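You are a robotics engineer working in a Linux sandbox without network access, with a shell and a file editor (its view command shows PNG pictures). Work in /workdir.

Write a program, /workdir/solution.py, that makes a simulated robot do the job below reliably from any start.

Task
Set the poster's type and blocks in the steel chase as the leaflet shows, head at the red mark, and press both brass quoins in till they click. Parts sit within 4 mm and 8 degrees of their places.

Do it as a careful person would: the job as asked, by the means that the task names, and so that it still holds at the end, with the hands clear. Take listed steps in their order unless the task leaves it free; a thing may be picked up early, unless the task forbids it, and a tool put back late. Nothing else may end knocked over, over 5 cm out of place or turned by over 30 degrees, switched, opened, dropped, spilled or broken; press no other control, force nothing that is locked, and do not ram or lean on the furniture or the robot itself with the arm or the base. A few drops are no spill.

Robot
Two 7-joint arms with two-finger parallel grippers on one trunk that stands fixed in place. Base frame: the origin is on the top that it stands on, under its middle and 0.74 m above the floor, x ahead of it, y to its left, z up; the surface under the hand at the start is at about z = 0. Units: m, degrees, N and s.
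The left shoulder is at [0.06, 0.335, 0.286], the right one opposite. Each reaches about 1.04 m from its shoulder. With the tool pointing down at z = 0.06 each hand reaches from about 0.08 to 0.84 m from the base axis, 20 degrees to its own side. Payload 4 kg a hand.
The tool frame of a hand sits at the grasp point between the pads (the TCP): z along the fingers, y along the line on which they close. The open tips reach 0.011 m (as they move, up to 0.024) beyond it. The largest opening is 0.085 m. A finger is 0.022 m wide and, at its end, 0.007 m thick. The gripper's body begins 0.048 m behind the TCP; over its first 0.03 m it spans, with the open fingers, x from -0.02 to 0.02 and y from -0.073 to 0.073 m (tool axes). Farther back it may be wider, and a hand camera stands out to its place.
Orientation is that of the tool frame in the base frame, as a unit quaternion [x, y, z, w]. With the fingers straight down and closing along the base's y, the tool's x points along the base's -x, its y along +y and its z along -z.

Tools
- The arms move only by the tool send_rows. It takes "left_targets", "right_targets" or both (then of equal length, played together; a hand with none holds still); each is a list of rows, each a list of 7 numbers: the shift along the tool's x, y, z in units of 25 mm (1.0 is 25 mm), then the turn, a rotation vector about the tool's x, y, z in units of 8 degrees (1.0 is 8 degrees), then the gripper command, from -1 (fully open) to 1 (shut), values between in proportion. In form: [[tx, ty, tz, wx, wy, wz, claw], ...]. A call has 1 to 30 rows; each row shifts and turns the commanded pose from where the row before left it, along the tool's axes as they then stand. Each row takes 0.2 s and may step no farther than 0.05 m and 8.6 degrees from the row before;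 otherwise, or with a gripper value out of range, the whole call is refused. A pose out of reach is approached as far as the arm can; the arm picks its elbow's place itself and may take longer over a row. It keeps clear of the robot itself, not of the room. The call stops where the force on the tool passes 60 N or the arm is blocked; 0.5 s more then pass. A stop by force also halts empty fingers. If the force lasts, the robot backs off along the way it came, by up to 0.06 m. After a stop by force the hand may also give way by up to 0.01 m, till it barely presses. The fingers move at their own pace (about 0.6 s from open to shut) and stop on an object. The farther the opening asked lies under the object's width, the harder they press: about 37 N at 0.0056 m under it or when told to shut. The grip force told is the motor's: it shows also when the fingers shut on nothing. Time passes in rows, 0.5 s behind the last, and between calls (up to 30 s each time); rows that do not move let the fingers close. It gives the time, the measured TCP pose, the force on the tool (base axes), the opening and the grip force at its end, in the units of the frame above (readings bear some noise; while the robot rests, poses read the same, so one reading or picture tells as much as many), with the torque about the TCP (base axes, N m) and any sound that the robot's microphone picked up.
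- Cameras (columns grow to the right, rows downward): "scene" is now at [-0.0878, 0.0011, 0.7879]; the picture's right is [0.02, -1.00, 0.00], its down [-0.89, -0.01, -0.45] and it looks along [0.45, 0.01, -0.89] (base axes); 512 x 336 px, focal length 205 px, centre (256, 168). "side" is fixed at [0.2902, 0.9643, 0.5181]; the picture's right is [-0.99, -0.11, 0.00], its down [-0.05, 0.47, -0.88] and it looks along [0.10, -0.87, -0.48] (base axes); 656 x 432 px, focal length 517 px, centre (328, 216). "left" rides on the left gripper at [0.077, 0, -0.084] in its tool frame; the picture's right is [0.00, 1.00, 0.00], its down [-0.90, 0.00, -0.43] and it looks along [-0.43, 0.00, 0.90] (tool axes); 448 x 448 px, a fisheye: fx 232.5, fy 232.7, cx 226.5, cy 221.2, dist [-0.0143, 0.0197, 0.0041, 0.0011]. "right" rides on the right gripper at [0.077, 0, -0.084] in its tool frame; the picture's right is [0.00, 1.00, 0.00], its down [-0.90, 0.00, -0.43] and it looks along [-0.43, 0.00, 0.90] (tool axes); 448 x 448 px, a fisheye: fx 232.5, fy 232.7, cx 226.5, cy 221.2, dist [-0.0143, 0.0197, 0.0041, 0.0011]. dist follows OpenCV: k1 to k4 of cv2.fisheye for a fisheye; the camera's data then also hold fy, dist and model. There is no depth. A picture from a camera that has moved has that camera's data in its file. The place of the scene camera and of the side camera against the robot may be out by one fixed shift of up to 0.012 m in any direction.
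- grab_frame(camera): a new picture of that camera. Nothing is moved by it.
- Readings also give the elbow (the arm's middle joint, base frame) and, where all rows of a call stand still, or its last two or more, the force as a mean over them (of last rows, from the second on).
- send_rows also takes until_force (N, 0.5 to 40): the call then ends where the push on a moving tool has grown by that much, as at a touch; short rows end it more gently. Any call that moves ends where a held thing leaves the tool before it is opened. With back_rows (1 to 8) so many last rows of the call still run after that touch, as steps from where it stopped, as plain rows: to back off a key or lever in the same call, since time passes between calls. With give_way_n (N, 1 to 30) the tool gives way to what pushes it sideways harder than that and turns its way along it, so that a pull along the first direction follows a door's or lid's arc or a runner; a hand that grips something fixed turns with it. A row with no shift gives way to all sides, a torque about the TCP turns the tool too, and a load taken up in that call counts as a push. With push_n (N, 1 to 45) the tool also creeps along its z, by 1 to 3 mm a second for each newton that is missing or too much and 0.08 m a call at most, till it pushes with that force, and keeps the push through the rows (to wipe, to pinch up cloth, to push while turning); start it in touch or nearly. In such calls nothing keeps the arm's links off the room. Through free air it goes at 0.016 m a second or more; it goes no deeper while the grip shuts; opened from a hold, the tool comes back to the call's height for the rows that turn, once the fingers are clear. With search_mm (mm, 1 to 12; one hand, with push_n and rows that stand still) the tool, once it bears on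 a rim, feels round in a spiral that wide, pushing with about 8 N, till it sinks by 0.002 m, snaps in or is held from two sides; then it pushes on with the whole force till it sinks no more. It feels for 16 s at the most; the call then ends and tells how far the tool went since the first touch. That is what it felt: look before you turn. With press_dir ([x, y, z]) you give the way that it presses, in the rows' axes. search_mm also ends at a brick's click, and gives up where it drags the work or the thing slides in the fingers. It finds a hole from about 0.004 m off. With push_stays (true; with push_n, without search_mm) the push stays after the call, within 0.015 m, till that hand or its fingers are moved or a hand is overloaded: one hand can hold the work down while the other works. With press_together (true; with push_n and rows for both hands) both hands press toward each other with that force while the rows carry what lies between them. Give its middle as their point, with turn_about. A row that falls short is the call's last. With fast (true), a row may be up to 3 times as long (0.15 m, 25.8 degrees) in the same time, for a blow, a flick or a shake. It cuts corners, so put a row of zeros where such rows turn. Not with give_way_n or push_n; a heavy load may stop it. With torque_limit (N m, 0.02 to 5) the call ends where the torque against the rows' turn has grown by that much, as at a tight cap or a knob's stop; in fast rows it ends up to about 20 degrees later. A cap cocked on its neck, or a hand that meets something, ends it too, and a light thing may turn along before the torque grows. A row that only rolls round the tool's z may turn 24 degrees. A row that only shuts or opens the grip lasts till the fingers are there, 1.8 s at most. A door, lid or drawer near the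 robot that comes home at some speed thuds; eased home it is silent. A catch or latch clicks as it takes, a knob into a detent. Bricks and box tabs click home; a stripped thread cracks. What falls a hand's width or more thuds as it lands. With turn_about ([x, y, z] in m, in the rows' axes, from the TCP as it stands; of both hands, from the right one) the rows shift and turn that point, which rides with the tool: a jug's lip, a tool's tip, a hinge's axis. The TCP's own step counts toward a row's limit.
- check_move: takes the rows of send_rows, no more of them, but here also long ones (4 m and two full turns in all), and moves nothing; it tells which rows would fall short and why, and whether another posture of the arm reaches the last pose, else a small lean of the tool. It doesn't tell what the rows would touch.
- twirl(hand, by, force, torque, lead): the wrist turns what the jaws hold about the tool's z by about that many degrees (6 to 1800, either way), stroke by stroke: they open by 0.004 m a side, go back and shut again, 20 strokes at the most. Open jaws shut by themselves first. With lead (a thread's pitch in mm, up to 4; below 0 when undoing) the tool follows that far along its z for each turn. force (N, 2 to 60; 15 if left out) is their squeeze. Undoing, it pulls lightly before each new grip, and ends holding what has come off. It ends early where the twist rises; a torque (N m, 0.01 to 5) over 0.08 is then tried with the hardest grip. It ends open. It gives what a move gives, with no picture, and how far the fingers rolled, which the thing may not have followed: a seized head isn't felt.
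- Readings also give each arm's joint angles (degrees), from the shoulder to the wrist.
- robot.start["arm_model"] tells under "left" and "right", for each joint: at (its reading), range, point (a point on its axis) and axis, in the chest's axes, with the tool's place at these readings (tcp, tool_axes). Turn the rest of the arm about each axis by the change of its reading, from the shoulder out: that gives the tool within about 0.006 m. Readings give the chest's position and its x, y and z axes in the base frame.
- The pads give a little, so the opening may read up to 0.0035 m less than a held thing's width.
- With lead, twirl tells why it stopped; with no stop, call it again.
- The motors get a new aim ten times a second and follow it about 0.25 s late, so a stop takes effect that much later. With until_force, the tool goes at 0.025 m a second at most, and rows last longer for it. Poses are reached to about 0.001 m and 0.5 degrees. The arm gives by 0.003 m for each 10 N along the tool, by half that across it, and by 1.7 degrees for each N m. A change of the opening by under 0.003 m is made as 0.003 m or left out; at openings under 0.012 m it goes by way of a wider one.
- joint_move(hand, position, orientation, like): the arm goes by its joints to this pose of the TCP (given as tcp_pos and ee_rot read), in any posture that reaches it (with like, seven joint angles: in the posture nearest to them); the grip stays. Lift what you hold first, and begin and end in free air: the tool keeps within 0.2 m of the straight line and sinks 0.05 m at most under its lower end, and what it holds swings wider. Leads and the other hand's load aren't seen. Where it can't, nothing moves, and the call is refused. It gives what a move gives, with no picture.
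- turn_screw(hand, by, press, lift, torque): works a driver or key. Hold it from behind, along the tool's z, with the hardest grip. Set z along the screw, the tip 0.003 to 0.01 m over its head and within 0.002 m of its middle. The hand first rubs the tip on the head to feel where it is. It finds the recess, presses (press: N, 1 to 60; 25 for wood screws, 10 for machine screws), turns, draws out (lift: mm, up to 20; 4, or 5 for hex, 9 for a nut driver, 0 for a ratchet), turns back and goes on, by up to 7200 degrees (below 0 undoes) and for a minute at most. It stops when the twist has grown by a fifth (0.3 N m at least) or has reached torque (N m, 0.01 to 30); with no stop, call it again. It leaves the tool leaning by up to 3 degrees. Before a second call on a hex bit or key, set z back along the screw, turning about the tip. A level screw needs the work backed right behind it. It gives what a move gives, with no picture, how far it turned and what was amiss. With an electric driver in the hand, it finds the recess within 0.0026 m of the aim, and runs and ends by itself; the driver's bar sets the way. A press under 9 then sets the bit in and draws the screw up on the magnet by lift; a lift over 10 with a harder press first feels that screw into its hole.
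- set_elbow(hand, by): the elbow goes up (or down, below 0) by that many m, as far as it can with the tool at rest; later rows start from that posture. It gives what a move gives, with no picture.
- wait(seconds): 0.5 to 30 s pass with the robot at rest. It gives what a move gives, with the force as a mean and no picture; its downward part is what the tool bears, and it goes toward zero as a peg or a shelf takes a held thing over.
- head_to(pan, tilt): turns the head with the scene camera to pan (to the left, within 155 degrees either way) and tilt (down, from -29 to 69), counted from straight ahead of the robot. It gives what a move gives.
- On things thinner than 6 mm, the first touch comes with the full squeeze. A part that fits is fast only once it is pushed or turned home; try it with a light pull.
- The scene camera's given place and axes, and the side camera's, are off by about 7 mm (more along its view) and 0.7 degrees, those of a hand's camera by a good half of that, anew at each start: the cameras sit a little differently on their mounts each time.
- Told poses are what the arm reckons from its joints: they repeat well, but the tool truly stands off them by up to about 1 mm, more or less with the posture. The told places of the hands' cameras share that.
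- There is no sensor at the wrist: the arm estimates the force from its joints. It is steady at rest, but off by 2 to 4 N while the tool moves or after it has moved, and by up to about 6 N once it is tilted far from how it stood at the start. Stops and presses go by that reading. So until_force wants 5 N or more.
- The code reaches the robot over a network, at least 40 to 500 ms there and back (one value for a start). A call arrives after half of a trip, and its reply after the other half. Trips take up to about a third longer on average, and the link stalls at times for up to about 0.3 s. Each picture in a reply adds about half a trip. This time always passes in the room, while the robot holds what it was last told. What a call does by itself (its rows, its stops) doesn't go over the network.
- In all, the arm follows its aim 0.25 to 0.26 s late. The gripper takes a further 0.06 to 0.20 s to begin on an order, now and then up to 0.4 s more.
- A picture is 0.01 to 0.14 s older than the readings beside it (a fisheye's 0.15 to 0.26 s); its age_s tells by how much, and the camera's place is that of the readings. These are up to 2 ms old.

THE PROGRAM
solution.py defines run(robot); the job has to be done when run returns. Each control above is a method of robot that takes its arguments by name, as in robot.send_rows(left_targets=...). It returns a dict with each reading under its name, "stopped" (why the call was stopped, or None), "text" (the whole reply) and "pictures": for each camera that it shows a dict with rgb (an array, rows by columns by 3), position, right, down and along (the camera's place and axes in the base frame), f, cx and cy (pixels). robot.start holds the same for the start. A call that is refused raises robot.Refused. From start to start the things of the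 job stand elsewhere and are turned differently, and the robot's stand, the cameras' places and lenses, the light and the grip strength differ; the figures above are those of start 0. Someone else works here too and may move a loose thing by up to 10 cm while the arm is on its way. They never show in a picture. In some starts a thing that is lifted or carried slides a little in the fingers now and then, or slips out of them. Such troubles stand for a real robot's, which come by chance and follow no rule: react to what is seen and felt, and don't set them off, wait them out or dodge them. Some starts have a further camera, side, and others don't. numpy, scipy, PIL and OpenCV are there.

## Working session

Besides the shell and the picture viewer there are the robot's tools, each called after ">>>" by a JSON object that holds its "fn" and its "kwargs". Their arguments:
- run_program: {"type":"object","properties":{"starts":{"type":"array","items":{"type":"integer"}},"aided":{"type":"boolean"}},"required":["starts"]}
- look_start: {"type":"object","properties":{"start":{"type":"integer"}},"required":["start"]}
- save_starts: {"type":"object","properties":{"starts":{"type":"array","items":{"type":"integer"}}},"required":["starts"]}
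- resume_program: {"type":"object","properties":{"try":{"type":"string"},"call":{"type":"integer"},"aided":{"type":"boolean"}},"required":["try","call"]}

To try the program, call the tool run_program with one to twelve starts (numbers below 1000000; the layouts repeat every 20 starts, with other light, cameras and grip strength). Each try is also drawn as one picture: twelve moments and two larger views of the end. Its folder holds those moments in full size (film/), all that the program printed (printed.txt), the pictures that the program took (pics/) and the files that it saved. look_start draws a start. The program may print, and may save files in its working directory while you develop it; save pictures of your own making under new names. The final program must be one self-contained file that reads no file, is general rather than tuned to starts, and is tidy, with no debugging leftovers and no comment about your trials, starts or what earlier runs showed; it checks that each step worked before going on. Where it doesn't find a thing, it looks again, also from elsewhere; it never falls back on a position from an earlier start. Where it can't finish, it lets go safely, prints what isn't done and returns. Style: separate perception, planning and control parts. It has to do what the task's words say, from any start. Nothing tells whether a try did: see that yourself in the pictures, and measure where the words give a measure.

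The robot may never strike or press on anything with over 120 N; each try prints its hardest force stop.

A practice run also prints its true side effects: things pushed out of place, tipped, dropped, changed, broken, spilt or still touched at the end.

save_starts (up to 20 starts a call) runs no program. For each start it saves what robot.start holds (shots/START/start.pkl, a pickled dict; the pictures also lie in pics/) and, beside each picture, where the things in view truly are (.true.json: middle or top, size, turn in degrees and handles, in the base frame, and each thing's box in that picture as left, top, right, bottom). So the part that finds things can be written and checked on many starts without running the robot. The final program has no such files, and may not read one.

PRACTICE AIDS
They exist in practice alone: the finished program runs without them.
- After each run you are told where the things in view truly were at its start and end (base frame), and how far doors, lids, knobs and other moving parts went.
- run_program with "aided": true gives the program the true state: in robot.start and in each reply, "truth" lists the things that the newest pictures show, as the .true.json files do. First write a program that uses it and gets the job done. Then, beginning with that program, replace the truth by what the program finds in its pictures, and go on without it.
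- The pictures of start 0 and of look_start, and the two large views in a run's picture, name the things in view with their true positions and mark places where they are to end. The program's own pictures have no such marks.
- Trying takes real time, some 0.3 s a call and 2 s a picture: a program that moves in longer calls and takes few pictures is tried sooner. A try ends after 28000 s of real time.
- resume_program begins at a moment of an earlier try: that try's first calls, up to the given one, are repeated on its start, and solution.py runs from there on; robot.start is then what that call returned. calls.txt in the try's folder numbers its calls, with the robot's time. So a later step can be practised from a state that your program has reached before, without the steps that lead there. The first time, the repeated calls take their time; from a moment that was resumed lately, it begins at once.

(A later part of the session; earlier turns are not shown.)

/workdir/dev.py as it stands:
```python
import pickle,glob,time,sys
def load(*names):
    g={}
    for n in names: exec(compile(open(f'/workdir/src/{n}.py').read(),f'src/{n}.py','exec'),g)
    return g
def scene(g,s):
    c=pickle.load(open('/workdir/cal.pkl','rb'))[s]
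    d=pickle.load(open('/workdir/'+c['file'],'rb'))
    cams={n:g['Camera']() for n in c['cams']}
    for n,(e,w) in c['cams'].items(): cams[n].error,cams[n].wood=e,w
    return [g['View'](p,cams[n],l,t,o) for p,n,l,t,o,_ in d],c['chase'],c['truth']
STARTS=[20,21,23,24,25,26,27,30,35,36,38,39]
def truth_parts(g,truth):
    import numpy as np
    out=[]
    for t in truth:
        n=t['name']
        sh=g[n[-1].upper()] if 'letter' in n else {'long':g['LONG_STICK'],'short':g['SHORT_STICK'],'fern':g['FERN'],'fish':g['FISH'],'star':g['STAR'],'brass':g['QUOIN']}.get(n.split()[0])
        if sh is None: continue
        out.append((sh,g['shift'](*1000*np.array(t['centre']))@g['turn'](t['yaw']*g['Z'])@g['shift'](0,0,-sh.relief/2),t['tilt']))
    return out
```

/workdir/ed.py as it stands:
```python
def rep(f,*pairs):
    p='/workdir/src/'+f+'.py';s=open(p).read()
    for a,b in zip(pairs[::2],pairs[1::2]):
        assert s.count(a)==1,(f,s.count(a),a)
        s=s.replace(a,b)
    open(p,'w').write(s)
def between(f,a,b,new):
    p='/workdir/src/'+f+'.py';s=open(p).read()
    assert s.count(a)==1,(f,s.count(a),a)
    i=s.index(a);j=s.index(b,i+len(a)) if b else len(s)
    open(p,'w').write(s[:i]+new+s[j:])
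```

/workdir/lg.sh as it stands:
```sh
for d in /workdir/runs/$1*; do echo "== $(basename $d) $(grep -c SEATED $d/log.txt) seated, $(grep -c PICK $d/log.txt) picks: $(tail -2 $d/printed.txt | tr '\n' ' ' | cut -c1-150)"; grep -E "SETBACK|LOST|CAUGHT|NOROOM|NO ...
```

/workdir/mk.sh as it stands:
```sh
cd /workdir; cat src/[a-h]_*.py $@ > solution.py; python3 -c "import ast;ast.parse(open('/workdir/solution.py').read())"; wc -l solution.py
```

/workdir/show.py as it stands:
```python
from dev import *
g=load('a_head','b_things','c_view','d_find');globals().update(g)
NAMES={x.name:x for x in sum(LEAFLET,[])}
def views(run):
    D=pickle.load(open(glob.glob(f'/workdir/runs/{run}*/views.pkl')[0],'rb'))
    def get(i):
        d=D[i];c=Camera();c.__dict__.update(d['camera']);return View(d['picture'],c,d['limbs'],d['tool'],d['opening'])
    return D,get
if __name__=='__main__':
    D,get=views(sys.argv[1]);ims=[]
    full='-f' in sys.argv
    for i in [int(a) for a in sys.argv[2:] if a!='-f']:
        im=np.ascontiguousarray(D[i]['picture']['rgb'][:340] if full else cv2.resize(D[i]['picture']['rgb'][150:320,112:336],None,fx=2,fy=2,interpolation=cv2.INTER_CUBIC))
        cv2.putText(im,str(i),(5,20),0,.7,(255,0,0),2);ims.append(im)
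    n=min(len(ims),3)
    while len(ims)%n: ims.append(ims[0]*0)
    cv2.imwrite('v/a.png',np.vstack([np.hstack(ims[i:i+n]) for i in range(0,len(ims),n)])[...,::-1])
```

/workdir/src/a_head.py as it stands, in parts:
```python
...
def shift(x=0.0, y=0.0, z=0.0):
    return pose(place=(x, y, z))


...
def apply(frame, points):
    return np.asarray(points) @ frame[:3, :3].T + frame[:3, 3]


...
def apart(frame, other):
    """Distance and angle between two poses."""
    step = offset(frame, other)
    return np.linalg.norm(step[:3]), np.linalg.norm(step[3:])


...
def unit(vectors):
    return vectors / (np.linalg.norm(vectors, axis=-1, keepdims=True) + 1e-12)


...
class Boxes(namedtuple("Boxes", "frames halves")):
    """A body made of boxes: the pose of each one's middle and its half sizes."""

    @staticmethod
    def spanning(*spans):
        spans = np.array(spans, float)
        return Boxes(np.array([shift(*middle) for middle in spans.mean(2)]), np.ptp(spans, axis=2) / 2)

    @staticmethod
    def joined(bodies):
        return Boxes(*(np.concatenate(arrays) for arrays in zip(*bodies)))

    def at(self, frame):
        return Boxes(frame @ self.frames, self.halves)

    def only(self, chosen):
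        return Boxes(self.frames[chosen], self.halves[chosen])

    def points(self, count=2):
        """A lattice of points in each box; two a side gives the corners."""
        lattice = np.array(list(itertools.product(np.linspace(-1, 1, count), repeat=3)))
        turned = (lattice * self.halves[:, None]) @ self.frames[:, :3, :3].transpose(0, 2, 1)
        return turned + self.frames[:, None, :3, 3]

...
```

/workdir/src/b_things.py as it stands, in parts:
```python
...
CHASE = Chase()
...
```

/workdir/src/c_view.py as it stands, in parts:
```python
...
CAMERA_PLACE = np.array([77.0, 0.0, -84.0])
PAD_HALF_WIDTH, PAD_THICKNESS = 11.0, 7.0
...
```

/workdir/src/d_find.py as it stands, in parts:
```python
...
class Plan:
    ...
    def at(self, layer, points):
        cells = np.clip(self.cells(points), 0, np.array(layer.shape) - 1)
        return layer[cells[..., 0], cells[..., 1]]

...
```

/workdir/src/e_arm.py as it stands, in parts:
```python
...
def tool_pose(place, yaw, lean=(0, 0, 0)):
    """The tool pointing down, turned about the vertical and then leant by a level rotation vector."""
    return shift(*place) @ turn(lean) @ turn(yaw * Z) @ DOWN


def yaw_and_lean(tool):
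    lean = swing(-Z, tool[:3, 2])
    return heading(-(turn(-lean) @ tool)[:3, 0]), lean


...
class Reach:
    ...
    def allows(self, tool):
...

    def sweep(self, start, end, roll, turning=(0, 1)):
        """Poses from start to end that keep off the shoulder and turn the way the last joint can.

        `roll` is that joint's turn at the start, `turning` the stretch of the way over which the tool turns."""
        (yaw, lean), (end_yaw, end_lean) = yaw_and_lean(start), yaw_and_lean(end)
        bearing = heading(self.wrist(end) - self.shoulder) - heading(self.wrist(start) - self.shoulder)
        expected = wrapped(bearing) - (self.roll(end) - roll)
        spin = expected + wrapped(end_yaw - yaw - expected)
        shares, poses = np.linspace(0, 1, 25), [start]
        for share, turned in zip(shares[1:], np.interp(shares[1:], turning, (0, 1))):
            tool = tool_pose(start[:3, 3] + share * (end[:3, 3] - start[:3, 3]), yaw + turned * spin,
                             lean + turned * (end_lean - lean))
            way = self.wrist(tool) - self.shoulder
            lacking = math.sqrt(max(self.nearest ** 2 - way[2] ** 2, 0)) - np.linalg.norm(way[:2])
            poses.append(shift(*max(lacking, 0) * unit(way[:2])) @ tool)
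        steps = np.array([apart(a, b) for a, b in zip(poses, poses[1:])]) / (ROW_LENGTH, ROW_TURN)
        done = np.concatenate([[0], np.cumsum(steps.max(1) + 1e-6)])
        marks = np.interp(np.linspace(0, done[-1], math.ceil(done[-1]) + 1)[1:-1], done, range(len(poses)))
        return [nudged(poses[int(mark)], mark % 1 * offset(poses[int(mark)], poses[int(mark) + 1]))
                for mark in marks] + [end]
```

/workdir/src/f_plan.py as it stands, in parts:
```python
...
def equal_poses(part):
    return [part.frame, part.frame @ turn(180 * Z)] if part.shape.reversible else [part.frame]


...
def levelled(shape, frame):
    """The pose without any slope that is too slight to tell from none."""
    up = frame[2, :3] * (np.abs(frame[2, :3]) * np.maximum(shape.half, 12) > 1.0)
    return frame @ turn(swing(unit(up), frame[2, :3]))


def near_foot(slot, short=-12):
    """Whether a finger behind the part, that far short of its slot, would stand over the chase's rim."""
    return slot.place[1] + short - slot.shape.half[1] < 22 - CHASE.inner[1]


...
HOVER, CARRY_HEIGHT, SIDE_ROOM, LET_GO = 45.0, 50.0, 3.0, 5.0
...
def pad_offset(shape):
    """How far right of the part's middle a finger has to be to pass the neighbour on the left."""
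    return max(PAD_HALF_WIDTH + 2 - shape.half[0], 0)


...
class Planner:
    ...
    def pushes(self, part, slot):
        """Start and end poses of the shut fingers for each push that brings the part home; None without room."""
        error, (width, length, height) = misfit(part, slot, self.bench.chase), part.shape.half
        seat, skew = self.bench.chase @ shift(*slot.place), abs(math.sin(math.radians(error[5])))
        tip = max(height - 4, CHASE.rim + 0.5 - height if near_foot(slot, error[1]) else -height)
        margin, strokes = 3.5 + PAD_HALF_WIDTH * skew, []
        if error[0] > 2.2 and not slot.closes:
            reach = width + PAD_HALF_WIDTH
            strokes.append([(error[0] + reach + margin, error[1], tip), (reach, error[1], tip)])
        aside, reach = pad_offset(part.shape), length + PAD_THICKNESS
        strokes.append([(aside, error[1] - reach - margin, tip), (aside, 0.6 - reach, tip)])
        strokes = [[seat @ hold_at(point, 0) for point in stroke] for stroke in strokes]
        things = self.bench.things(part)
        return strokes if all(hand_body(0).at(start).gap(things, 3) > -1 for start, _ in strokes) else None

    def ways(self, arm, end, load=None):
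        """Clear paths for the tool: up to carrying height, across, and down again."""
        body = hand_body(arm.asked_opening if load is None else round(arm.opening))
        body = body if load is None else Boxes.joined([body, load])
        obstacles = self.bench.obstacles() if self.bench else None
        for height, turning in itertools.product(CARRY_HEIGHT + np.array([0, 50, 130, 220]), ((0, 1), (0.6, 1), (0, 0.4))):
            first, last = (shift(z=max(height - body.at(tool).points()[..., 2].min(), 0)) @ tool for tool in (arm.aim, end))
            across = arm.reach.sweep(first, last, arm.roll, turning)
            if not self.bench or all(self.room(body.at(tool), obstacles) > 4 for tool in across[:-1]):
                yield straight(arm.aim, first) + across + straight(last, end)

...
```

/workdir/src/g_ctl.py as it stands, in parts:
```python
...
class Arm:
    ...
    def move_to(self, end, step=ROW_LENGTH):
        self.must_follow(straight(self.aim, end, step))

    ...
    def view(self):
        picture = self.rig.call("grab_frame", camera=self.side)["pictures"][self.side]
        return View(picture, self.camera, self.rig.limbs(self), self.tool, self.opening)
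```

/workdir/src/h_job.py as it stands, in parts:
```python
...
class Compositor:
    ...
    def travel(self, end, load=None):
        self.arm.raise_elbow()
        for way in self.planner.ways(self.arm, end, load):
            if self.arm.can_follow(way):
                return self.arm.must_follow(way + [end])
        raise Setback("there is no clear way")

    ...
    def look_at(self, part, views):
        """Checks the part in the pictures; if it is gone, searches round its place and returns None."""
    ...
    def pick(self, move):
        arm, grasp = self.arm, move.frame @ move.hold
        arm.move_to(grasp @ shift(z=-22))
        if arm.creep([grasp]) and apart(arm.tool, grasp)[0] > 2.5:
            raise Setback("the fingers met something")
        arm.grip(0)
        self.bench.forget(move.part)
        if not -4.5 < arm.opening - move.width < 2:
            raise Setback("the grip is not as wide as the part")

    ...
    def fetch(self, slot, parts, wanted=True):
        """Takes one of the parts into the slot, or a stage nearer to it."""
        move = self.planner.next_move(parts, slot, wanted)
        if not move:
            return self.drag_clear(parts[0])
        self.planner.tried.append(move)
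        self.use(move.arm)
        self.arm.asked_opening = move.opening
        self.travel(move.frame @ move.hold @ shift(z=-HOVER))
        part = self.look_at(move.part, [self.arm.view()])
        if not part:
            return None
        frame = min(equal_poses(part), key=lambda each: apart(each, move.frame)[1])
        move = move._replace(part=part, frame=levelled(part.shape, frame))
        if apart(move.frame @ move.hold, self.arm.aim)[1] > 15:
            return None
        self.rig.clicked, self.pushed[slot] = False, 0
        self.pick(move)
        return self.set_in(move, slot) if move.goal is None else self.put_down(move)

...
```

```bash
cd /workdir && python3 - <<'E'
from ed import *
rep('e_arm','''    def sweep(self, start, end, roll, turning=(0, 1)):''','''    def sweep(self, start, end, roll, turning, bow):''',
'''        `roll` is that joint's turn at the start, `turning` the stretch of the way over which the tool turns."""''',
'''        `roll` is that joint's turn at the start, `turning` the stretch of the way over which the
        tool turns, and `bow` how far the way bends away from the trunk."""''',
'''            tool = tool_pose(start[:3, 3] + share * (end[:3, 3] - start[:3, 3]), yaw + turned * spin,
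                             lean + turned * (end_lean - lean))''',
'''            place = (start + share * (end - start))[:3, 3] + 2 * bow * math.sqrt(share * (1 - share)) * X
            tool = tool_pose(place, yaw + turned * spin, lean + turned * (end_lean - lean))''')
rep('f_plan','''        for height, turning in itertools.product(CARRY_HEIGHT + np.array([0, 50, 130, 220]), ((0, 1), (0.6, 1), (0, 0.4))):
            first, last = (shift(z=max(height - body.at(tool).points()[..., 2].min(), 0)) @ tool for tool in (arm.aim, end))
            across = arm.reach.sweep(first, last, arm.roll, turning)''',
'''        for higher, bow, turning in itertools.product((0, 50, 130, 220), (0, 130), ((0, 1), (0.6, 1), (0, 0.4))):
            first, last = (shift(z=max(CARRY_HEIGHT + higher - body.at(tool).points()[..., 2].min(), 0)) @ tool
                           for tool in (arm.aim, end))
            across = arm.reach.sweep(first, last, arm.roll, turning, bow)''',
'''        tip = max(height - 4, CHASE.rim + 0.5 - height if near_foot(slot, error[1]) else -height)
        margin, strokes = 3.5 + PAD_HALF_WIDTH * skew, []''',
'''        over_rim, margin, strokes = CHASE.rim + 0.5 - height, 5 + PAD_HALF_WIDTH * skew, []''',
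'''            strokes.append([(error[0] + reach + margin, error[1], tip), (reach, error[1], tip)])
        aside, reach = pad_offset(part.shape), length + PAD_THICKNESS
''','''            strokes.append([(error[0] + reach + margin, error[1], over_rim), (reach, error[1], over_rim)])
        aside, reach = pad_offset(part.shape), length + PAD_THICKNESS
        tip = over_rim if part.shape.is_stick and near_foot(slot, error[1]) else height - (2.7 if part.shape.relief else 4)
''',
'''    def ways(self, arm, end, load=None):''','''    @staticmethod
    def lookout(move):
        """Where the hand checks on the part: just short of the grasp, or upright if the camera would be too low."""
        hover, middle = move.frame @ move.hold @ shift(z=-HOVER), move.frame[:3, 3]
        upright = tool_pose(middle + 75 * Z, yaw_and_lean(hover)[0])
        return upright if unit(apply(hover, CAMERA_PLACE) - middle)[2] < 0.6 and move.arm.reach.allows(upright) else hover

    def ways(self, arm, end, load=None):''')
rep('h_job','''        self.travel(move.frame @ move.hold @ shift(z=-HOVER))
        part = self.look_at(move.part, [self.arm.view()])
        if not part:
            return None
        frame = min(equal_poses(part), key=lambda each: apart(each, move.frame)[1])
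        move = move._replace(part=part, frame=levelled(part.shape, frame))
        if apart(move.frame @ move.hold, self.arm.aim)[1] > 15:
            return None
''','''        self.travel(self.planner.lookout(move))
        part = self.look_at(move.part, [self.arm.view()])
        frames = [frame for frame in equal_poses(part) if apart(frame, move.frame)[1] < 15] if part else []
        if not frames:
            return None
        move = move._replace(part=part, frame=levelled(part.shape, frames[0]))
''',
'''        arm.move_to(grasp @ shift(z=-22))
''','''        if apart(arm.aim, grasp)[1] > 15:
            self.travel(grasp @ shift(z=-HOVER))
        arm.move_to(grasp @ shift(z=-22))
''',
'''        if not -4.5 < arm.opening - move.width < 2:''','''        if not -4.5 < arm.opening - move.width < 2 + move.part.shape.relief * abs(move.hold[2, 1]):''')
E
sh mk.sh src/z_dev.py
```

```text
1978 solution.py
```

>>> {"fn": "run_program", "kwargs": {"starts": [43,44,45,46,47,49,50,51]}}

```text
start 43: the program ran to its end; ended at 789 s after 592 calls; force stops 0; side effects: none; picture: runs/017_start43/film.png
truly, at the start (base frame, m): steel chase middle [0.37, 0.08, 0.014], turned -90.0 degrees; wood letter p middle [0.37, 0.305, 0.018], turned -84.0 degrees; wood letter r middle [0.207, 0.332, 0.016], turned 101.0 degrees; wood letter i middle [0.301, 0.417, 0.018], turned -13.0 degrees; wood letter n middle [0.462, 0.292, 0.018], turned 120.0 degrees; wood letter t middle [0.458, 0.491, 0.018], turned 5.0 degrees; long spacing stick middle [0.48, -0.13, 0.013], turned -89.0 degrees; fern picture block middle [0.28, -0.09, 0.018], turned -87.0 degrees; short spacing stick middle [0.225, -0.299, 0.013], turned 42.0 degrees; fish picture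 block middle [0.293, -0.179, 0.018], turned 173.0 degrees; long spacing stick middle [0.422, -0.13, 0.013], turned -92.0 degrees; star ornament middle [0.534, 0.463, 0.015], turned 135.0 degrees; wood letter s middle [0.29, 0.25, 0.018], turned 170.0 degrees; wood letter a middle [0.478, 0.224, 0.018], turned 145.0 degrees; wood letter l middle [0.409, 0.208, 0.018], turned 3.0 degrees; wood letter e middle [0.408, 0.426, 0.018], turned 66.0 degrees
truly, at the end (base frame, m): steel chase middle [0.37, 0.08, 0.014], turned -90.0 degrees; wood letter p middle [0.449, 0.018, 0.022], turned -90.0 degrees; wood letter r middle [0.449, 0.052, 0.022], turned -90.0 degrees; wood letter i middle [0.449, 0.079, 0.022], turned -90.0 degrees; wood letter n middle [0.449, 0.108, 0.022], turned 90.0 degrees; wood letter t middle [0.449, 0.144, 0.022], turned -90.0 degrees; long spacing stick middle [0.299, 0.081, 0.017], turned -90.0 degrees; fern picture block middle [0.388, 0.036, 0.022], turned -90.0 degrees; short spacing stick middle [0.388, 0.081, 0.017], turned 90.0 degrees; fish picture block middle [0.388, 0.125, 0.022], turned -90.0 degrees; long spacing stick middle [0.354, 0.08, 0.017], turned -90.0 degrees; star ornament middle [0.327, 0.013, 0.022], turned 90.0 degrees; wood letter s middle [0.326, 0.038, 0.022], turned -90.0 degrees; wood letter a middle [0.327, 0.07, 0.022], turned -90.0 degrees; wood letter l middle [0.327, 0.101, 0.022], turned -90.0 degrees; wood letter e middle [0.327, 0.126, 0.022], turned -90.0 degrees
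The forme is set and both quoins have clicked.

start 44: the program ran to its end; ended at 1066 s after 601 calls; force stops 0; side effects: none; picture: runs/017_start44/film.png
truly, at the start (base frame, m): steel chase middle [0.32, 0.03, 0.014], turned -90.0 degrees; wood letter p middle [0.363, 0.225, 0.018], turned -179.0 degrees; wood letter r middle [0.202, 0.297, 0.018], turned 3.0 degrees; wood letter i middle [0.203, 0.353, 0.018], turned -52.0 degrees; wood letter n middle [0.415, 0.255, 0.018], turned -97.0 degrees; wood letter t middle [0.525, 0.44, 0.012], turned 42.0 degrees; long spacing stick middle [0.43, -0.18, 0.013], turned -89.0 degrees; fern picture block middle [0.184, -0.147, 0.018], turned 13.0 degrees; short spacing stick middle [0.462, -0.293, 0.013], turned 179.0 degrees; fish picture block middle [0.202, -0.276, 0.018], turned 131.0 degrees; long spacing stick middle [0.375, -0.164, 0.013], turned 104.0 degrees; star ornament middle [0.434, 0.476, 0.017], turned 24.0 degrees; wood letter s middle [0.225, 0.18, 0.018], turned -83.0 degrees; wood letter a middle [0.453, 0.196, 0.018], turned 102.0 degrees; wood letter l middle [0.31, 0.202, 0.018], turned 22.0 degrees; wood letter e middle [0.336, 0.364, 0.018], turned 84.0 degrees
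truly, at the end (base frame, m): steel chase middle [0.32, 0.031, 0.014], turned -90.0 degrees; wood letter p middle [0.398, -0.032, 0.022], turned -90.0 degrees; wood letter r middle [0.399, 0.002, 0.022], turned -90.0 degrees; wood letter i middle [0.399, 0.029, 0.022], turned -90.0 degrees; wood letter n middle [0.399, 0.058, 0.022], turned -90.0 degrees; wood letter t middle [0.399, 0.094, 0.022], turned -90.0 degrees; long spacing stick middle [0.372, 0.031, 0.017], turned -90.0 degrees; fern picture block middle [0.338, -0.012, 0.022], turned -90.0 degrees; short spacing stick middle [0.338, 0.032, 0.017], turned -90.0 degrees; fish picture block middle [0.338, 0.075, 0.022], turned -90.0 degrees; long spacing stick middle [0.304, 0.03, 0.017], turned 90.0 degrees; star ornament middle [0.277, 0.101, 0.022], turned -90.0 degrees; wood letter s middle [0.277, -0.012, 0.022], turned -90.0 degrees; wood letter a middle [0.277, 0.02, 0.022], turned -90.0 degrees; wood letter l middle [0.277, 0.051, 0.022], turned -90.0 degrees; wood letter e middle [0.277, 0.077, 0.022], turned -90.0 degrees
The forme is set and both quoins have clicked.

start 45: the program ran to its end; ended at 1534 s after 909 calls; force stops 0; side effects: none; picture: runs/017_start45/film.png
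truly, at the start (base frame, m): steel chase middle [0.37, -0.02, 0.014], turned -90.0 degrees; wood letter p middle [0.37, 0.205, 0.018], turned -84.0 degrees; wood letter r middle [0.209, 0.268, 0.016], turned 167.0 degrees; wood letter i middle [0.329, 0.288, 0.018], turned -66.0 degrees; wood letter n middle [0.465, 0.205, 0.018], turned -97.0 degrees; wood letter t middle [0.564, 0.47, 0.012], turned -26.0 degrees; long spacing stick middle [0.48, -0.23, 0.013], turned -89.0 degrees; fern picture block middle [0.248, -0.19, 0.018], turned 65.0 degrees; short spacing stick middle [0.398, -0.354, 0.013], turned 167.0 degrees; fish picture block middle [0.248, -0.309, 0.018], turned -111.0 degrees; long spacing stick middle [0.422, -0.23, 0.013], turned -92.0 degrees; star ornament middle [0.551, 0.377, 0.011], turned -4.0 degrees; wood letter s middle [0.3, 0.157, 0.018], turned 96.0 degrees; wood letter a middle [0.449, 0.13, 0.018], turned 115.0 degrees; wood letter l middle [0.386, 0.129, 0.018], turned 164.0 degrees; wood letter e middle [0.394, 0.302, 0.018], turned -63.0 degrees
truly, at the end (base frame, m): steel chase middle [0.37, -0.02, 0.014], turned -90.0 degrees; wood letter p middle [0.448, -0.082, 0.022], turned -90.0 degrees; wood letter r middle [0.448, -0.048, 0.022], turned -90.0 degrees; wood letter i middle [0.448, -0.021, 0.022], turned -90.0 degrees; wood letter n middle [0.448, 0.008, 0.022], turned -90.0 degrees; wood letter t middle [0.448, 0.044, 0.022], turned -90.0 degrees; long spacing stick middle [0.353, -0.019, 0.017], turned -90.0 degrees; fern picture block middle [0.387, -0.064, 0.022], turned -90.0 degrees; short spacing stick middle [0.387, -0.019, 0.017], turned -90.0 degrees; fish picture block middle [0.387, 0.024, 0.022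], turned -90.0 degrees; long spacing stick middle [0.421, -0.019, 0.017], turned -90.0 degrees; star ornament middle [0.401, 0.157, 0.018], turned 84.0 degrees; wood letter s middle [0.326, -0.063, 0.022], turned 90.0 degrees; wood letter a middle [0.326, -0.03, 0.022], turned -90.0 degrees; wood letter l middle [0.326, 0.0, 0.022], turned -90.0 degrees; wood letter e middle [0.326, 0.026, 0.022], turned -90.0 degrees
Stopped: the star ornament would not go in
Not set: star ornament, long stick, quoin, quoin

start 46: the program ran to its end; ended at 836 s after 594 calls; force stops 0; side effects: none; picture: runs/017_start46/film.png
truly, at the start (base frame, m): steel chase middle [0.37, -0.02, 0.014], turned -90.0 degrees; wood letter p middle [0.382, 0.193, 0.018], turned 11.0 degrees; wood letter r middle [0.248, 0.193, 0.018], turned 170.0 degrees; wood letter i middle [0.183, 0.353, 0.012], turned -11.0 degrees; wood letter n middle [0.465, 0.205, 0.018], turned -97.0 degrees; wood letter t middle [0.482, 0.425, 0.017], turned -145.0 degrees; long spacing stick middle [0.48, -0.23, 0.013], turned -89.0 degrees; fern picture block middle [0.243, -0.187, 0.018], turned -14.0 degrees; short spacing stick middle [0.532, -0.287, 0.011], turned -52.0 degrees; fish picture block middle [0.236, -0.286, 0.018], turned 54.0 degrees; long spacing stick middle [0.422, -0.23, 0.013], turned -92.0 degrees; star ornament middle [0.401, 0.406, 0.018], turned 61.0 degrees; wood letter s middle [0.307, 0.136, 0.018], turned -106.0 degrees; wood letter a middle [0.465, 0.13, 0.018], turned -86.0 degrees; wood letter l middle [0.37, 0.13, 0.018], turned -93.0 degrees; wood letter e middle [0.384, 0.296, 0.018], turned 125.0 degrees
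truly, at the end (base frame, m): steel chase middle [0.371, -0.019, 0.014], turned -90.0 degrees; wood letter p middle [0.449, -0.083, 0.022], turned -90.0 degrees; wood letter r middle [0.449, -0.048, 0.022], turned -90.0 degrees; wood letter i middle [0.449, -0.021, 0.022], turned 90.0 degrees; wood letter n middle [0.449, 0.008, 0.022], turned -90.0 degrees; wood letter t middle [0.449, 0.044, 0.022], turned -90.0 degrees; long spacing stick middle [0.3, -0.018, 0.017], turned -90.0 degrees; fern picture block middle [0.388, -0.063, 0.022], turned -90.0 degrees; short spacing stick middle [0.388, -0.018, 0.017], turned -90.0 degrees; fish picture block middle [0.388, 0.025, 0.022], turned -90.0 degrees; long spacing stick middle [0.354, -0.019, 0.017], turned -90.0 degrees; star ornament middle [0.327, 0.051, 0.022], turned -90.0 degrees; wood letter s middle [0.327, -0.062, 0.022], turned -90.0 degrees; wood letter a middle [0.327, -0.03, 0.022], turned -90.0 degrees; wood letter l middle [0.327, 0.001, 0.022], turned -90.0 degrees; wood letter e middle [0.327, 0.027, 0.022], turned -90.0 degrees
The forme is set and both quoins have clicked.

start 47: the program ran to its end; ended at 1028 s after 604 calls; force stops 0; side effects: none; picture: runs/017_start47/film.png
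truly, at the start (base frame, m): steel chase middle [0.385, -0.137, 0.014], turned -87.0 degrees; wood letter p middle [0.381, 0.089, 0.018], turned -40.0 degrees; wood letter r middle [0.291, 0.133, 0.018], turned 3.0 degrees; wood letter i middle [0.239, 0.203, 0.018], turned -121.0 degrees; wood letter n middle [0.465, 0.105, 0.018], turned -97.0 degrees; wood letter t middle [0.514, 0.325, 0.017], turned -58.0 degrees; long spacing stick middle [0.48, -0.33, 0.013], turned -89.0 degrees; fern picture block middle [0.289, -0.323, 0.018], turned 178.0 degrees; short spacing stick middle [0.343, -0.551, 0.013], turned -146.0 degrees; fish picture block middle [0.28, -0.405, 0.018], turned -87.0 degrees; long spacing stick middle [0.422, -0.33, 0.013], turned -92.0 degrees; star ornament middle [0.568, 0.203, 0.012], turned 33.0 degrees; wood letter s middle [0.228, 0.023, 0.018], turned 9.0 degrees; wood letter a middle [0.449, 0.039, 0.018], turned -113.0 degrees; wood letter l middle [0.37, 0.03, 0.018], turned -93.0 degrees; wood letter e middle [0.37, 0.18, 0.018], turned -99.0 degrees
truly, at the end (base frame, m): steel chase middle [0.385, -0.137, 0.014], turned -87.0 degrees; wood letter p middle [0.467, -0.196, 0.022], turned -87.0 degrees; wood letter r middle [0.465, -0.161, 0.022], turned -87.0 degrees; wood letter i middle [0.464, -0.134, 0.022], turned -87.0 degrees; wood letter n middle [0.462, -0.105, 0.022], turned -87.0 degrees; wood letter t middle [0.46, -0.069, 0.022], turned -87.0 degrees; long spacing stick middle [0.314, -0.14, 0.017], turned -87.0 degrees; fern picture block middle [0.405, -0.178, 0.022], turned -87.0 degrees; short spacing stick middle [0.402, -0.135, 0.017], turned -87.0 degrees; fish picture block middle [0.4, -0.091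, 0.022], turned -87.0 degrees; long spacing stick middle [0.436, -0.133, 0.017], turned -87.0 degrees; star ornament middle [0.345, -0.207, 0.022], turned -87.0 degrees; wood letter s middle [0.344, -0.182, 0.022], turned 93.0 degrees; wood letter a middle [0.342, -0.149, 0.022], turned -87.0 degrees; wood letter l middle [0.34, -0.119, 0.022], turned -87.0 degrees; wood letter e middle [0.339, -0.093, 0.022], turned -87.0 degrees
The forme is set and both quoins have clicked.

start 49: the program ran to its end; ended at 827 s after 595 calls; force stops 0; side effects: none; picture: runs/017_start49/film.png
truly, at the start (base frame, m): steel chase middle [0.37, 0.08, 0.014], turned -90.0 degrees; wood letter p middle [0.37, 0.305, 0.018], turned -84.0 degrees; wood letter r middle [0.255, 0.297, 0.018], turned -12.0 degrees; wood letter i middle [0.281, 0.424, 0.018], turned -7.0 degrees; wood letter n middle [0.465, 0.305, 0.018], turned -97.0 degrees; wood letter t middle [0.49, 0.528, 0.016], turned 124.0 degrees; long spacing stick middle [0.508, -0.076, 0.013], turned -91.0 degrees; fern picture block middle [0.235, -0.096, 0.018], turned -161.0 degrees; short spacing stick middle [0.483, -0.245, 0.013], turned -161.0 degrees; fish picture block middle [0.209, -0.254, 0.016], turned -77.0 degrees; long spacing stick middle [0.422, -0.13, 0.013], turned -92.0 degrees; star ornament middle [0.58, 0.442, 0.012], turned -98.0 degrees; wood letter s middle [0.117, 0.205, 0.012], turned 90.0 degrees; wood letter a middle [0.465, 0.23, 0.018], turned -86.0 degrees; wood letter l middle [0.393, 0.218, 0.018], turned 102.0 degrees; wood letter e middle [0.397, 0.403, 0.018], turned -38.0 degrees
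truly, at the end (base frame, m): steel chase middle [0.371, 0.081, 0.014], turned -90.0 degrees; wood letter p middle [0.449, 0.017, 0.022], turned -90.0 degrees; wood letter r middle [0.449, 0.052, 0.022], turned -90.0 degrees; wood letter i middle [0.449, 0.079, 0.022], turned -90.0 degrees; wood letter n middle [0.449, 0.108, 0.022], turned -90.0 degrees; wood letter t middle [0.449, 0.144, 0.022], turned -90.0 degrees; long spacing stick middle [0.3, 0.081, 0.017], turned -90.0 degrees; fern picture block middle [0.388, 0.038, 0.022], turned -90.0 degrees; short spacing stick middle [0.388, 0.082, 0.017], turned -90.0 degrees; fish picture block middle [0.388, 0.125, 0.022], turned -90.0 degrees; long spacing stick middle [0.354, 0.082, 0.017], turned -90.0 degrees; star ornament middle [0.327, 0.013, 0.022], turned -90.0 degrees; wood letter s middle [0.327, 0.038, 0.022], turned 90.0 degrees; wood letter a middle [0.327, 0.07, 0.022], turned -90.0 degrees; wood letter l middle [0.327, 0.101, 0.022], turned -90.0 degrees; wood letter e middle [0.327, 0.127, 0.022], turned -90.0 degrees
The forme is set and both quoins have clicked.

start 50: the program ran to its end; ended at 1292 s after 833 calls; force stops 0; side effects: none; picture: runs/017_start50/film.png
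truly, at the start (base frame, m): steel chase middle [0.32, -0.07, 0.014], turned -90.0 degrees; wood letter p middle [0.32, 0.155, 0.018], turned -84.0 degrees; wood letter r middle [0.251, 0.176, 0.018], turned 111.0 degrees; wood letter i middle [0.297, 0.281, 0.018], turned -135.0 degrees; wood letter n middle [0.415, 0.155, 0.018], turned -97.0 degrees; wood letter t middle [0.426, 0.339, 0.018], turned -130.0 degrees; long spacing stick middle [0.43, -0.28, 0.013], turned -89.0 degrees; fern picture block middle [0.202, -0.219, 0.018], turned -115.0 degrees; short spacing stick middle [0.16, -0.396, 0.011], turned -40.0 degrees; fish picture block middle [0.251, -0.363, 0.018], turned -119.0 degrees; long spacing stick middle [0.372, -0.28, 0.013], turned -92.0 degrees; star ornament middle [0.365, 0.298, 0.018], turned -158.0 degrees; wood letter s middle [0.138, 0.088, 0.012], turned 95.0 degrees; wood letter a middle [0.415, 0.08, 0.018], turned -86.0 degrees; wood letter l middle [0.343, 0.093, 0.018], turned -36.0 degrees; wood letter e middle [0.367, 0.233, 0.018], turned -38.0 degrees
truly, at the end (base frame, m): steel chase middle [0.32, -0.07, 0.014], turned -90.0 degrees; wood letter p middle [0.398, -0.132, 0.022], turned -90.0 degrees; wood letter r middle [0.398, -0.098, 0.022], turned -90.0 degrees; wood letter i middle [0.397, -0.071, 0.022], turned -90.0 degrees; wood letter n middle [0.398, -0.042, 0.022], turned -90.0 degrees; wood letter t middle [0.397, -0.006, 0.022], turned -90.0 degrees; long spacing stick middle [0.437, -0.306, 0.013], turned -88.0 degrees; fern picture block middle [0.202, -0.219, 0.018], turned -115.0 degrees; short spacing stick middle [0.105, -0.379, 0.007], turned -21.0 degrees; fish picture block middle [0.336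, -0.026, 0.022], turned -90.0 degrees; long spacing stick middle [0.37, -0.07, 0.017], turned -90.0 degrees; star ornament middle [0.365, 0.298, 0.018], turned -158.0 degrees; wood letter s middle [0.138, 0.088, 0.012], turned 95.0 degrees; wood letter a middle [0.415, 0.08, 0.018], turned -86.0 degrees; wood letter l middle [0.343, 0.093, 0.018], turned -36.0 degrees; wood letter e middle [0.367, 0.233, 0.018], turned -38.0 degrees
Stopped: the short stick would not go in
Not set: short stick, fern block, long stick, star ornament, letter E, letter L, letter A, letter S, star ornament, long stick, quoin, quoin

start 51: the program ran to its end; ended at 869 s after 574 calls; force stops 0; side effects: none; picture: runs/017_start51/film.png
truly, at the start (base frame, m): steel chase middle [0.37, -0.12, 0.014], turned -90.0 degrees; wood letter p middle [0.387, 0.092, 0.018], turned 50.0 degrees; wood letter r middle [0.32, 0.107, 0.018], turned 64.0 degrees; wood letter i middle [0.351, 0.252, 0.018], turned -43.0 degrees; wood letter n middle [0.485, 0.078, 0.018], turned -173.0 degrees; wood letter t middle [0.487, 0.342, 0.015], turned 137.0 degrees; long spacing stick middle [0.501, -0.34, 0.013], turned 76.0 degrees; fern picture block middle [0.218, -0.278, 0.018], turned 2.0 degrees; short spacing stick middle [0.252, -0.547, 0.013], turned 176.0 degrees; fish picture block middle [0.243, -0.412, 0.018], turned 172.0 degrees; long spacing stick middle [0.422, -0.33, 0.013], turned -92.0 degrees; star ornament middle [0.558, 0.149, 0.012], turned -137.0 degrees; wood letter s middle [0.296, 0.036, 0.018], turned -161.0 degrees; wood letter a middle [0.476, 0.015, 0.018], turned -27.0 degrees; wood letter l middle [0.37, 0.03, 0.018], turned -93.0 degrees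; wood letter e middle [0.411, 0.159, 0.018], turned 9.0 degrees
truly, at the end (base frame, m): steel chase middle [0.37, -0.12, 0.014], turned -90.0 degrees; wood letter p middle [0.449, -0.183, 0.022], turned -90.0 degrees; wood letter r middle [0.449, -0.149, 0.022], turned -90.0 degrees; wood letter i middle [0.449, -0.122, 0.022], turned -90.0 degrees; wood letter n middle [0.449, -0.093, 0.022], turned 90.0 degrees; wood letter t middle [0.448, -0.056, 0.022], turned -90.0 degrees; long spacing stick middle [0.299, -0.12, 0.017], turned 90.0 degrees; fern picture block middle [0.388, -0.164, 0.022], turned -90.0 degrees; short spacing stick middle [0.387, -0.119, 0.017], turned -90.0 degrees; fish picture block middle [0.387, -0.076, 0.022], turned -90.0 degrees; long spacing stick middle [0.422, -0.12, 0.017], turned -90.0 degrees; star ornament middle [0.327, -0.188, 0.022], turned 90.0 degrees; wood letter s middle [0.327, -0.163, 0.022], turned 90.0 degrees; wood letter a middle [0.326, -0.131, 0.022], turned -90.0 degrees; wood letter l middle [0.326, -0.1, 0.022], turned -90.0 degrees; wood letter e middle [0.326, -0.074, 0.022], turned -90.0 degrees
The forme is set and both quoins have clicked.
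```

```bash
cd /workdir; cp -r src bak/src_017; sh lg.sh 017 22 120
```

```text
== 017_start43 19 seated, 23 picks: The forme is set and both quoins have clicked. 
689 CAUGHT # 523 quoin [0.0, 0.6]
== 017_start44 19 seated, 22 picks: The forme is set and both quoins have clicked. 
110   check left hand would fall short: row 3, 4, 5 (row 3: the arm would meet the robot's body; short by 0.022 m and 0.
110   check left hand would fall short: row 3, 4, 5 (row 3: the arm would meet the robot's body; short by 0.022 m and 0.
110   check left hand would fall short: row 3, 4, 5 (row 3: the arm would meet the robot's body; short by 0.022 m and 0.
275   recheck v 31 letter R ('LOST', [0.03, 0.03])
876 DRAG # 495 long stick
== 017_start45 15 seated, 47 picks: Stopped: the star ornament would not go in Not set: star ornament, long stick, quoin, quoin 
732   recheck v 75 letter L ('LOST', [0.11, 0.1])
911   inhand v 94 LOST
921   recheck v 95 star ornament ('LOST', [0.57, 0.57])
1527 SETBACK # 905 the star ornament would not go in
== 017_start46 19 seated, 22 picks: The forme is set and both quoins have clicked. 
522   recheck v 63 letter E ('LOST', [0.02, 0.02])
== 017_start47 19 seated, 23 picks: The forme is set and both quoins have clicked. 
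837   push 1 from [0.9, -1.3, -0.7, 0.2, 0.2, -0.3]
866 SETBACK # 509 stopped in row 7 (right hand): the held thing left the tool; the commanded pose is now the
974 SETBACK # 572 stopped in row 5 (right hand): the held thing left the tool; the commanded pose is now the
== 017_start49 19 seated, 24 picks: The forme is set and both quoins have clicked. 
== 017_start50 7 seated, 13 picks: Stopped: the short stick would not go in Not set: short stick, fern block, long stick, star ornament, letter E, letter L, letter A, letter S, star orn
284   push 1 from [-0.1, -1.5, 0.3, 0.1, 0.1, 0.3]
379   recheck v 49 short stick ('LOST', [0.09, 0.15])
390 DRAG # 268 short stick
419 DRAG # 279 short stick
440   recheck v 59 short stick ('LOST', [0.01, 0.4])
449 EVERYWHERE # 300 ['short stick']
534 SETBACK # 352 the grip is not as wide as the part
565 SETBACK # 371 the grip is not as wide as the part
574 EVERYWHERE # 382 ['short stick']
668   recheck v 99 short stick ('LOST', [0.55, 0.52])
676 EVERYWHERE # 443 ['short stick']
762   recheck v 117 short stick ('LOST', [0.6, 0.54])
767 EVERYWHERE # 499 ['short stick']
863 SETBACK # 554 the grip is not as wide as the part
902 SETBACK # 575 the grip is not as wide as the part
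914 EVERYWHERE # 586 ['short stick']
994   recheck v 156 short stick ('LOST', [0.54, 0.6])
1001 EVERYWHERE # 644 ['short stick']
1067 DRAG # 690 short stick
1117 SETBACK # 714 the grip is not as wide as the part
1143   recheck v 181 short stick ('LOST', [0.56, 0.59])
1154 EVERYWHERE # 740 ['short stick']
== 017_start51 19 seated, 22 picks: The forme is set and both quoins have clicked. 
```

```bash
cd /workdir && awk '$1>=850 && $1<=1060' runs/017_start45/log.txt | grep -v creep | cut -c1-150; echo; awk '$1>=360 && $1<=680' runs/017_start50/log.txt | cut -c1-150 | grep -v creep
```

```text
858   chase [370.2, -19.9, 10.5] -90.03 0.96 
858   inspect v 90 letter S (0.88, [1.3, -0.4, -0.3, -0.0, 0.2, -0.1])
858 SEATED # 505 letter S [1.2, -0.5, -0.4, -0.0, 0.2, -0.2] steps 3 cpu 46
874   recheck v 91 star ornament (0.81, [-0.0, 0.2, 0.9, -0.0, 0.1, 0.0])
874 PICK # 511 star ornament left cost 63.2 at [550.0, 377.0, 11.0] lean 0.0 roll 11.0 goal [401.0, 185.0, 17.0]
879   width 0.0 err [-0.2, -0.1, 0.0, -0.0, -0.2, -0.1]
883   inhand v 92 (0.99, [1.8, 0.0, 0.9, 0.0, 1.9, 0.0])
897   recheck v 93 star ornament (0.77, [0.1, 0.6, -0.3, 2.7, 0.3, 0.0])
897 PICK # 524 star ornament left cost 31.9 at [401.0, 184.0, 16.0] lean 45.0 roll 89.0 goal [460.0, 155.0, 17.0]
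906   width 0.0 err [0.2, 0.1, 0.0, 0.1, -0.1, -0.3]
911   inhand v 94 LOST
921   recheck v 95 star ornament ('LOST', [0.57, 0.57])
931 find v 98 1 of 1 [('star ornament', 0.73, [460.0, 156.0, 19.0], -1.0)]
938   recheck v 99 star ornament (0.82, [0.2, 0.2, 0.1, 0.1, -0.2, -0.7])
938 PICK # 551 star ornament left cost 56.2 at [461.0, 156.0, 19.0] lean 15.0 roll 42.0 goal [401.0, 155.0, 20.0]
944   width 0.0 err [-0.3, -0.3, -0.3, 0.1, -0.2, -0.4]
946   inhand v 100 (0.96, [0.9, 0.1, 1.4, -0.1, -0.7, -0.1])
959   recheck v 101 star ornament (0.81, [-0.8, 1.5, 0.0, 0.3, 0.0, 0.2])
959 PICK # 564 star ornament left cost 53.3 at [401.0, 154.0, 19.0] lean 0.0 roll -19.0 goal [401.0, 155.0, 20.0]
965   width -0.1 err [0.2, -0.3, 0.1, -0.1, -0.1, 0.3]
967   inhand v 102 (1.0, [0.2, -0.8, 1.1, -0.6, 0.0, -0.0])
980   recheck v 103 star ornament (0.81, [-0.5, 1.2, 0.1, -0.0, -0.0, 0.7])
980 PICK # 577 star ornament left cost 54.0 at [402.0, 155.0, 19.0] lean 0.0 roll 43.0 goal [401.0, 155.0, 20.0]
986   width 0.0 err [0.1, -0.2, -0.2, 0.2, 0.1, -0.1]
989   inhand v 104 (1.0, [1.4, 0.1, 1.2, 0.0, -0.8, 0.1])
999   recheck v 105 star ornament (0.78, [-0.9, 0.5, 0.1, -0.0, 0.1, 0.3])
999 PICK # 590 star ornament left cost 53.3 at [401.0, 155.0, 19.0] lean 0.0 roll 30.0 goal [401.0, 155.0, 20.0]
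1005   width 0.0 err [0.2, -0.2, -0.1, 0.0, -0.3, 0.2]
1007   inhand v 106 (1.0, [1.2, 0.4, 1.5, 0.1, -2.0, 0.1])
1020   recheck v 107 star ornament (0.76, [0.0, 0.4, 0.0, 0.0, 0.1, 0.3])
1020 PICK # 603 star ornament left cost 54.5 at [400.0, 155.0, 19.0] lean 0.0 roll -38.0 goal [401.0, 155.0, 20.0]
1026   width -0.1 err [-0.2, 0.3, -0.3, 0.0, -0.1, -0.1]
1028   inhand v 108 (1.0, [0.2, -1.0, 1.7, -0.8, 0.0, -0.0])
1041   recheck v 109 star ornament (0.84, [0.2, 1.4, 0.1, -0.0, -0.1, -0.3])
1041 PICK # 616 star ornament left cost 55.4 at [402.0, 156.0, 19.0] lean 15.0 roll 17.0 goal [401.0, 155.0, 20.0]
1047   width 0.0 err [0.3, -0.3, 0.3, 0.1, 0.3, 0.1]
1050   inhand v 110 (1.0, [2.1, 0.1, 0.6, 0.0, -0.1, 0.0])

366   chase [320.2, -71.2, 10.1] -89.95 0.98 
366   inspect v 48 fish block (0.89, [0.1, -1.2, -0.6, 0.2, 0.9, -0.0])
366 SEATED # 253 fish block [0.5, -1.2, -0.6, 0.2, 0.9, -0.1] steps 3 cpu 39
379   recheck v 49 short stick ('LOST', [0.09, 0.15])
390 find v 52 0 of 1 []
390 find v 52 1 of 1 [('short stick', 0.68, [108.0, -379.0, 13.0], 1.0)]
390 DRAG # 268 short stick
419 find v 55 1 of 1 [('short stick', 0.94, [105.0, -379.0, 6.0], 1.0)]
419 DRAG # 279 short stick
433 find v 58 1 of 1 [('short stick', 0.66, [180.0, -464.0, 17.0], 1.0)]
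440   recheck v 59 short stick ('LOST', [0.01, 0.4])
449 find v 62 0 of 1 []
449 find v 62 0 of 1 []
449 find v 62 0 of 1 []
449 EVERYWHERE # 300 ['short stick']
508   elbow 0.036
510 find v 76 12 of 12 [('letter S', 0.69, [140.0, 87.0, 11.0], 1.0), ('letter L', 0.76, [344.0, 92.0, 17.0], 1.0), ('short stick', 0.77, [446.0, -235
510 find v 76 0 of 0 []
510 find v 76 0 of 0 []
530   recheck v 77 short stick (0.67, [1.3, 0.7, -0.0, -0.0, 0.0, 0.5])
530 PICK # 349 short stick left cost 11.5 at [447.0, -234.0, 16.0] lean 18.0 roll -89.0 goal False
534 SETBACK # 352 the grip is not as wide as the part
543 find v 80 1 of 2 [('long stick', 0.96, [431.0, -281.0, 12.0], 1.0)]
543 find v 80 0 of 1 []
543 find v 80 1 of 1 [('short stick', 0.69, [319.0, -230.0, 34.0], 1.0)]
560   recheck v 81 short stick (0.72, [1.4, -0.4, 0.1, -0.0, 0.2, 0.1])
560 PICK # 368 short stick right cost 6.9 at [321.0, -231.0, 34.0] lean 0.0 roll 44.0 goal False
565 SETBACK # 371 the grip is not as wide as the part
574   chase [320.7, -70.0, 10.1] -89.97 0.98 
574 find v 84 2 of 3 [('fern block', 0.9, [202.0, -219.0, 16.0], 1.0), ('long stick', 0.98, [314.0, -280.0, 12.0], 1.0)]
574 find v 84 0 of 1 []
574 find v 84 0 of 1 []
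574 EVERYWHERE # 382 ['short stick']
593   elbow 0.055
607   elbow 0.074
640   elbow 0.112
643 find v 98 11 of 12 [('letter S', 0.7, [139.0, 88.0, 9.0], 1.0), ('letter A', 0.78, [416.0, 79.0, 15.0], 1.0), ('letter L', 0.8, [344.0, 92.0, 15.0
643 find v 98 1 of 1 [('short stick', 0.71, [429.0, -326.0, 29.0], 1.0)]
643 find v 98 0 of 0 []
668   recheck v 99 short stick ('LOST', [0.55, 0.52])
676 find v 102 3 of 4 [('long stick', 0.86, [314.0, -280.0, 12.0], 1.0), ('quoin', 0.91, [421.0, -401.0, 15.0], 0.0), ('long stick', 0.96, [432.0, -28
676 find v 102 0 of 1 []
676 find v 102 0 of 1 []
676 EVERYWHERE # 443 ['short stick']
```

```bash
cd /workdir && python3 show.py 017_start45 91 93 94 95 99 101 && cp v/a.png v/b.png && python3 show.py 017_start50 53 54 55 56 77 81 -f
```

```text
(no output)
```

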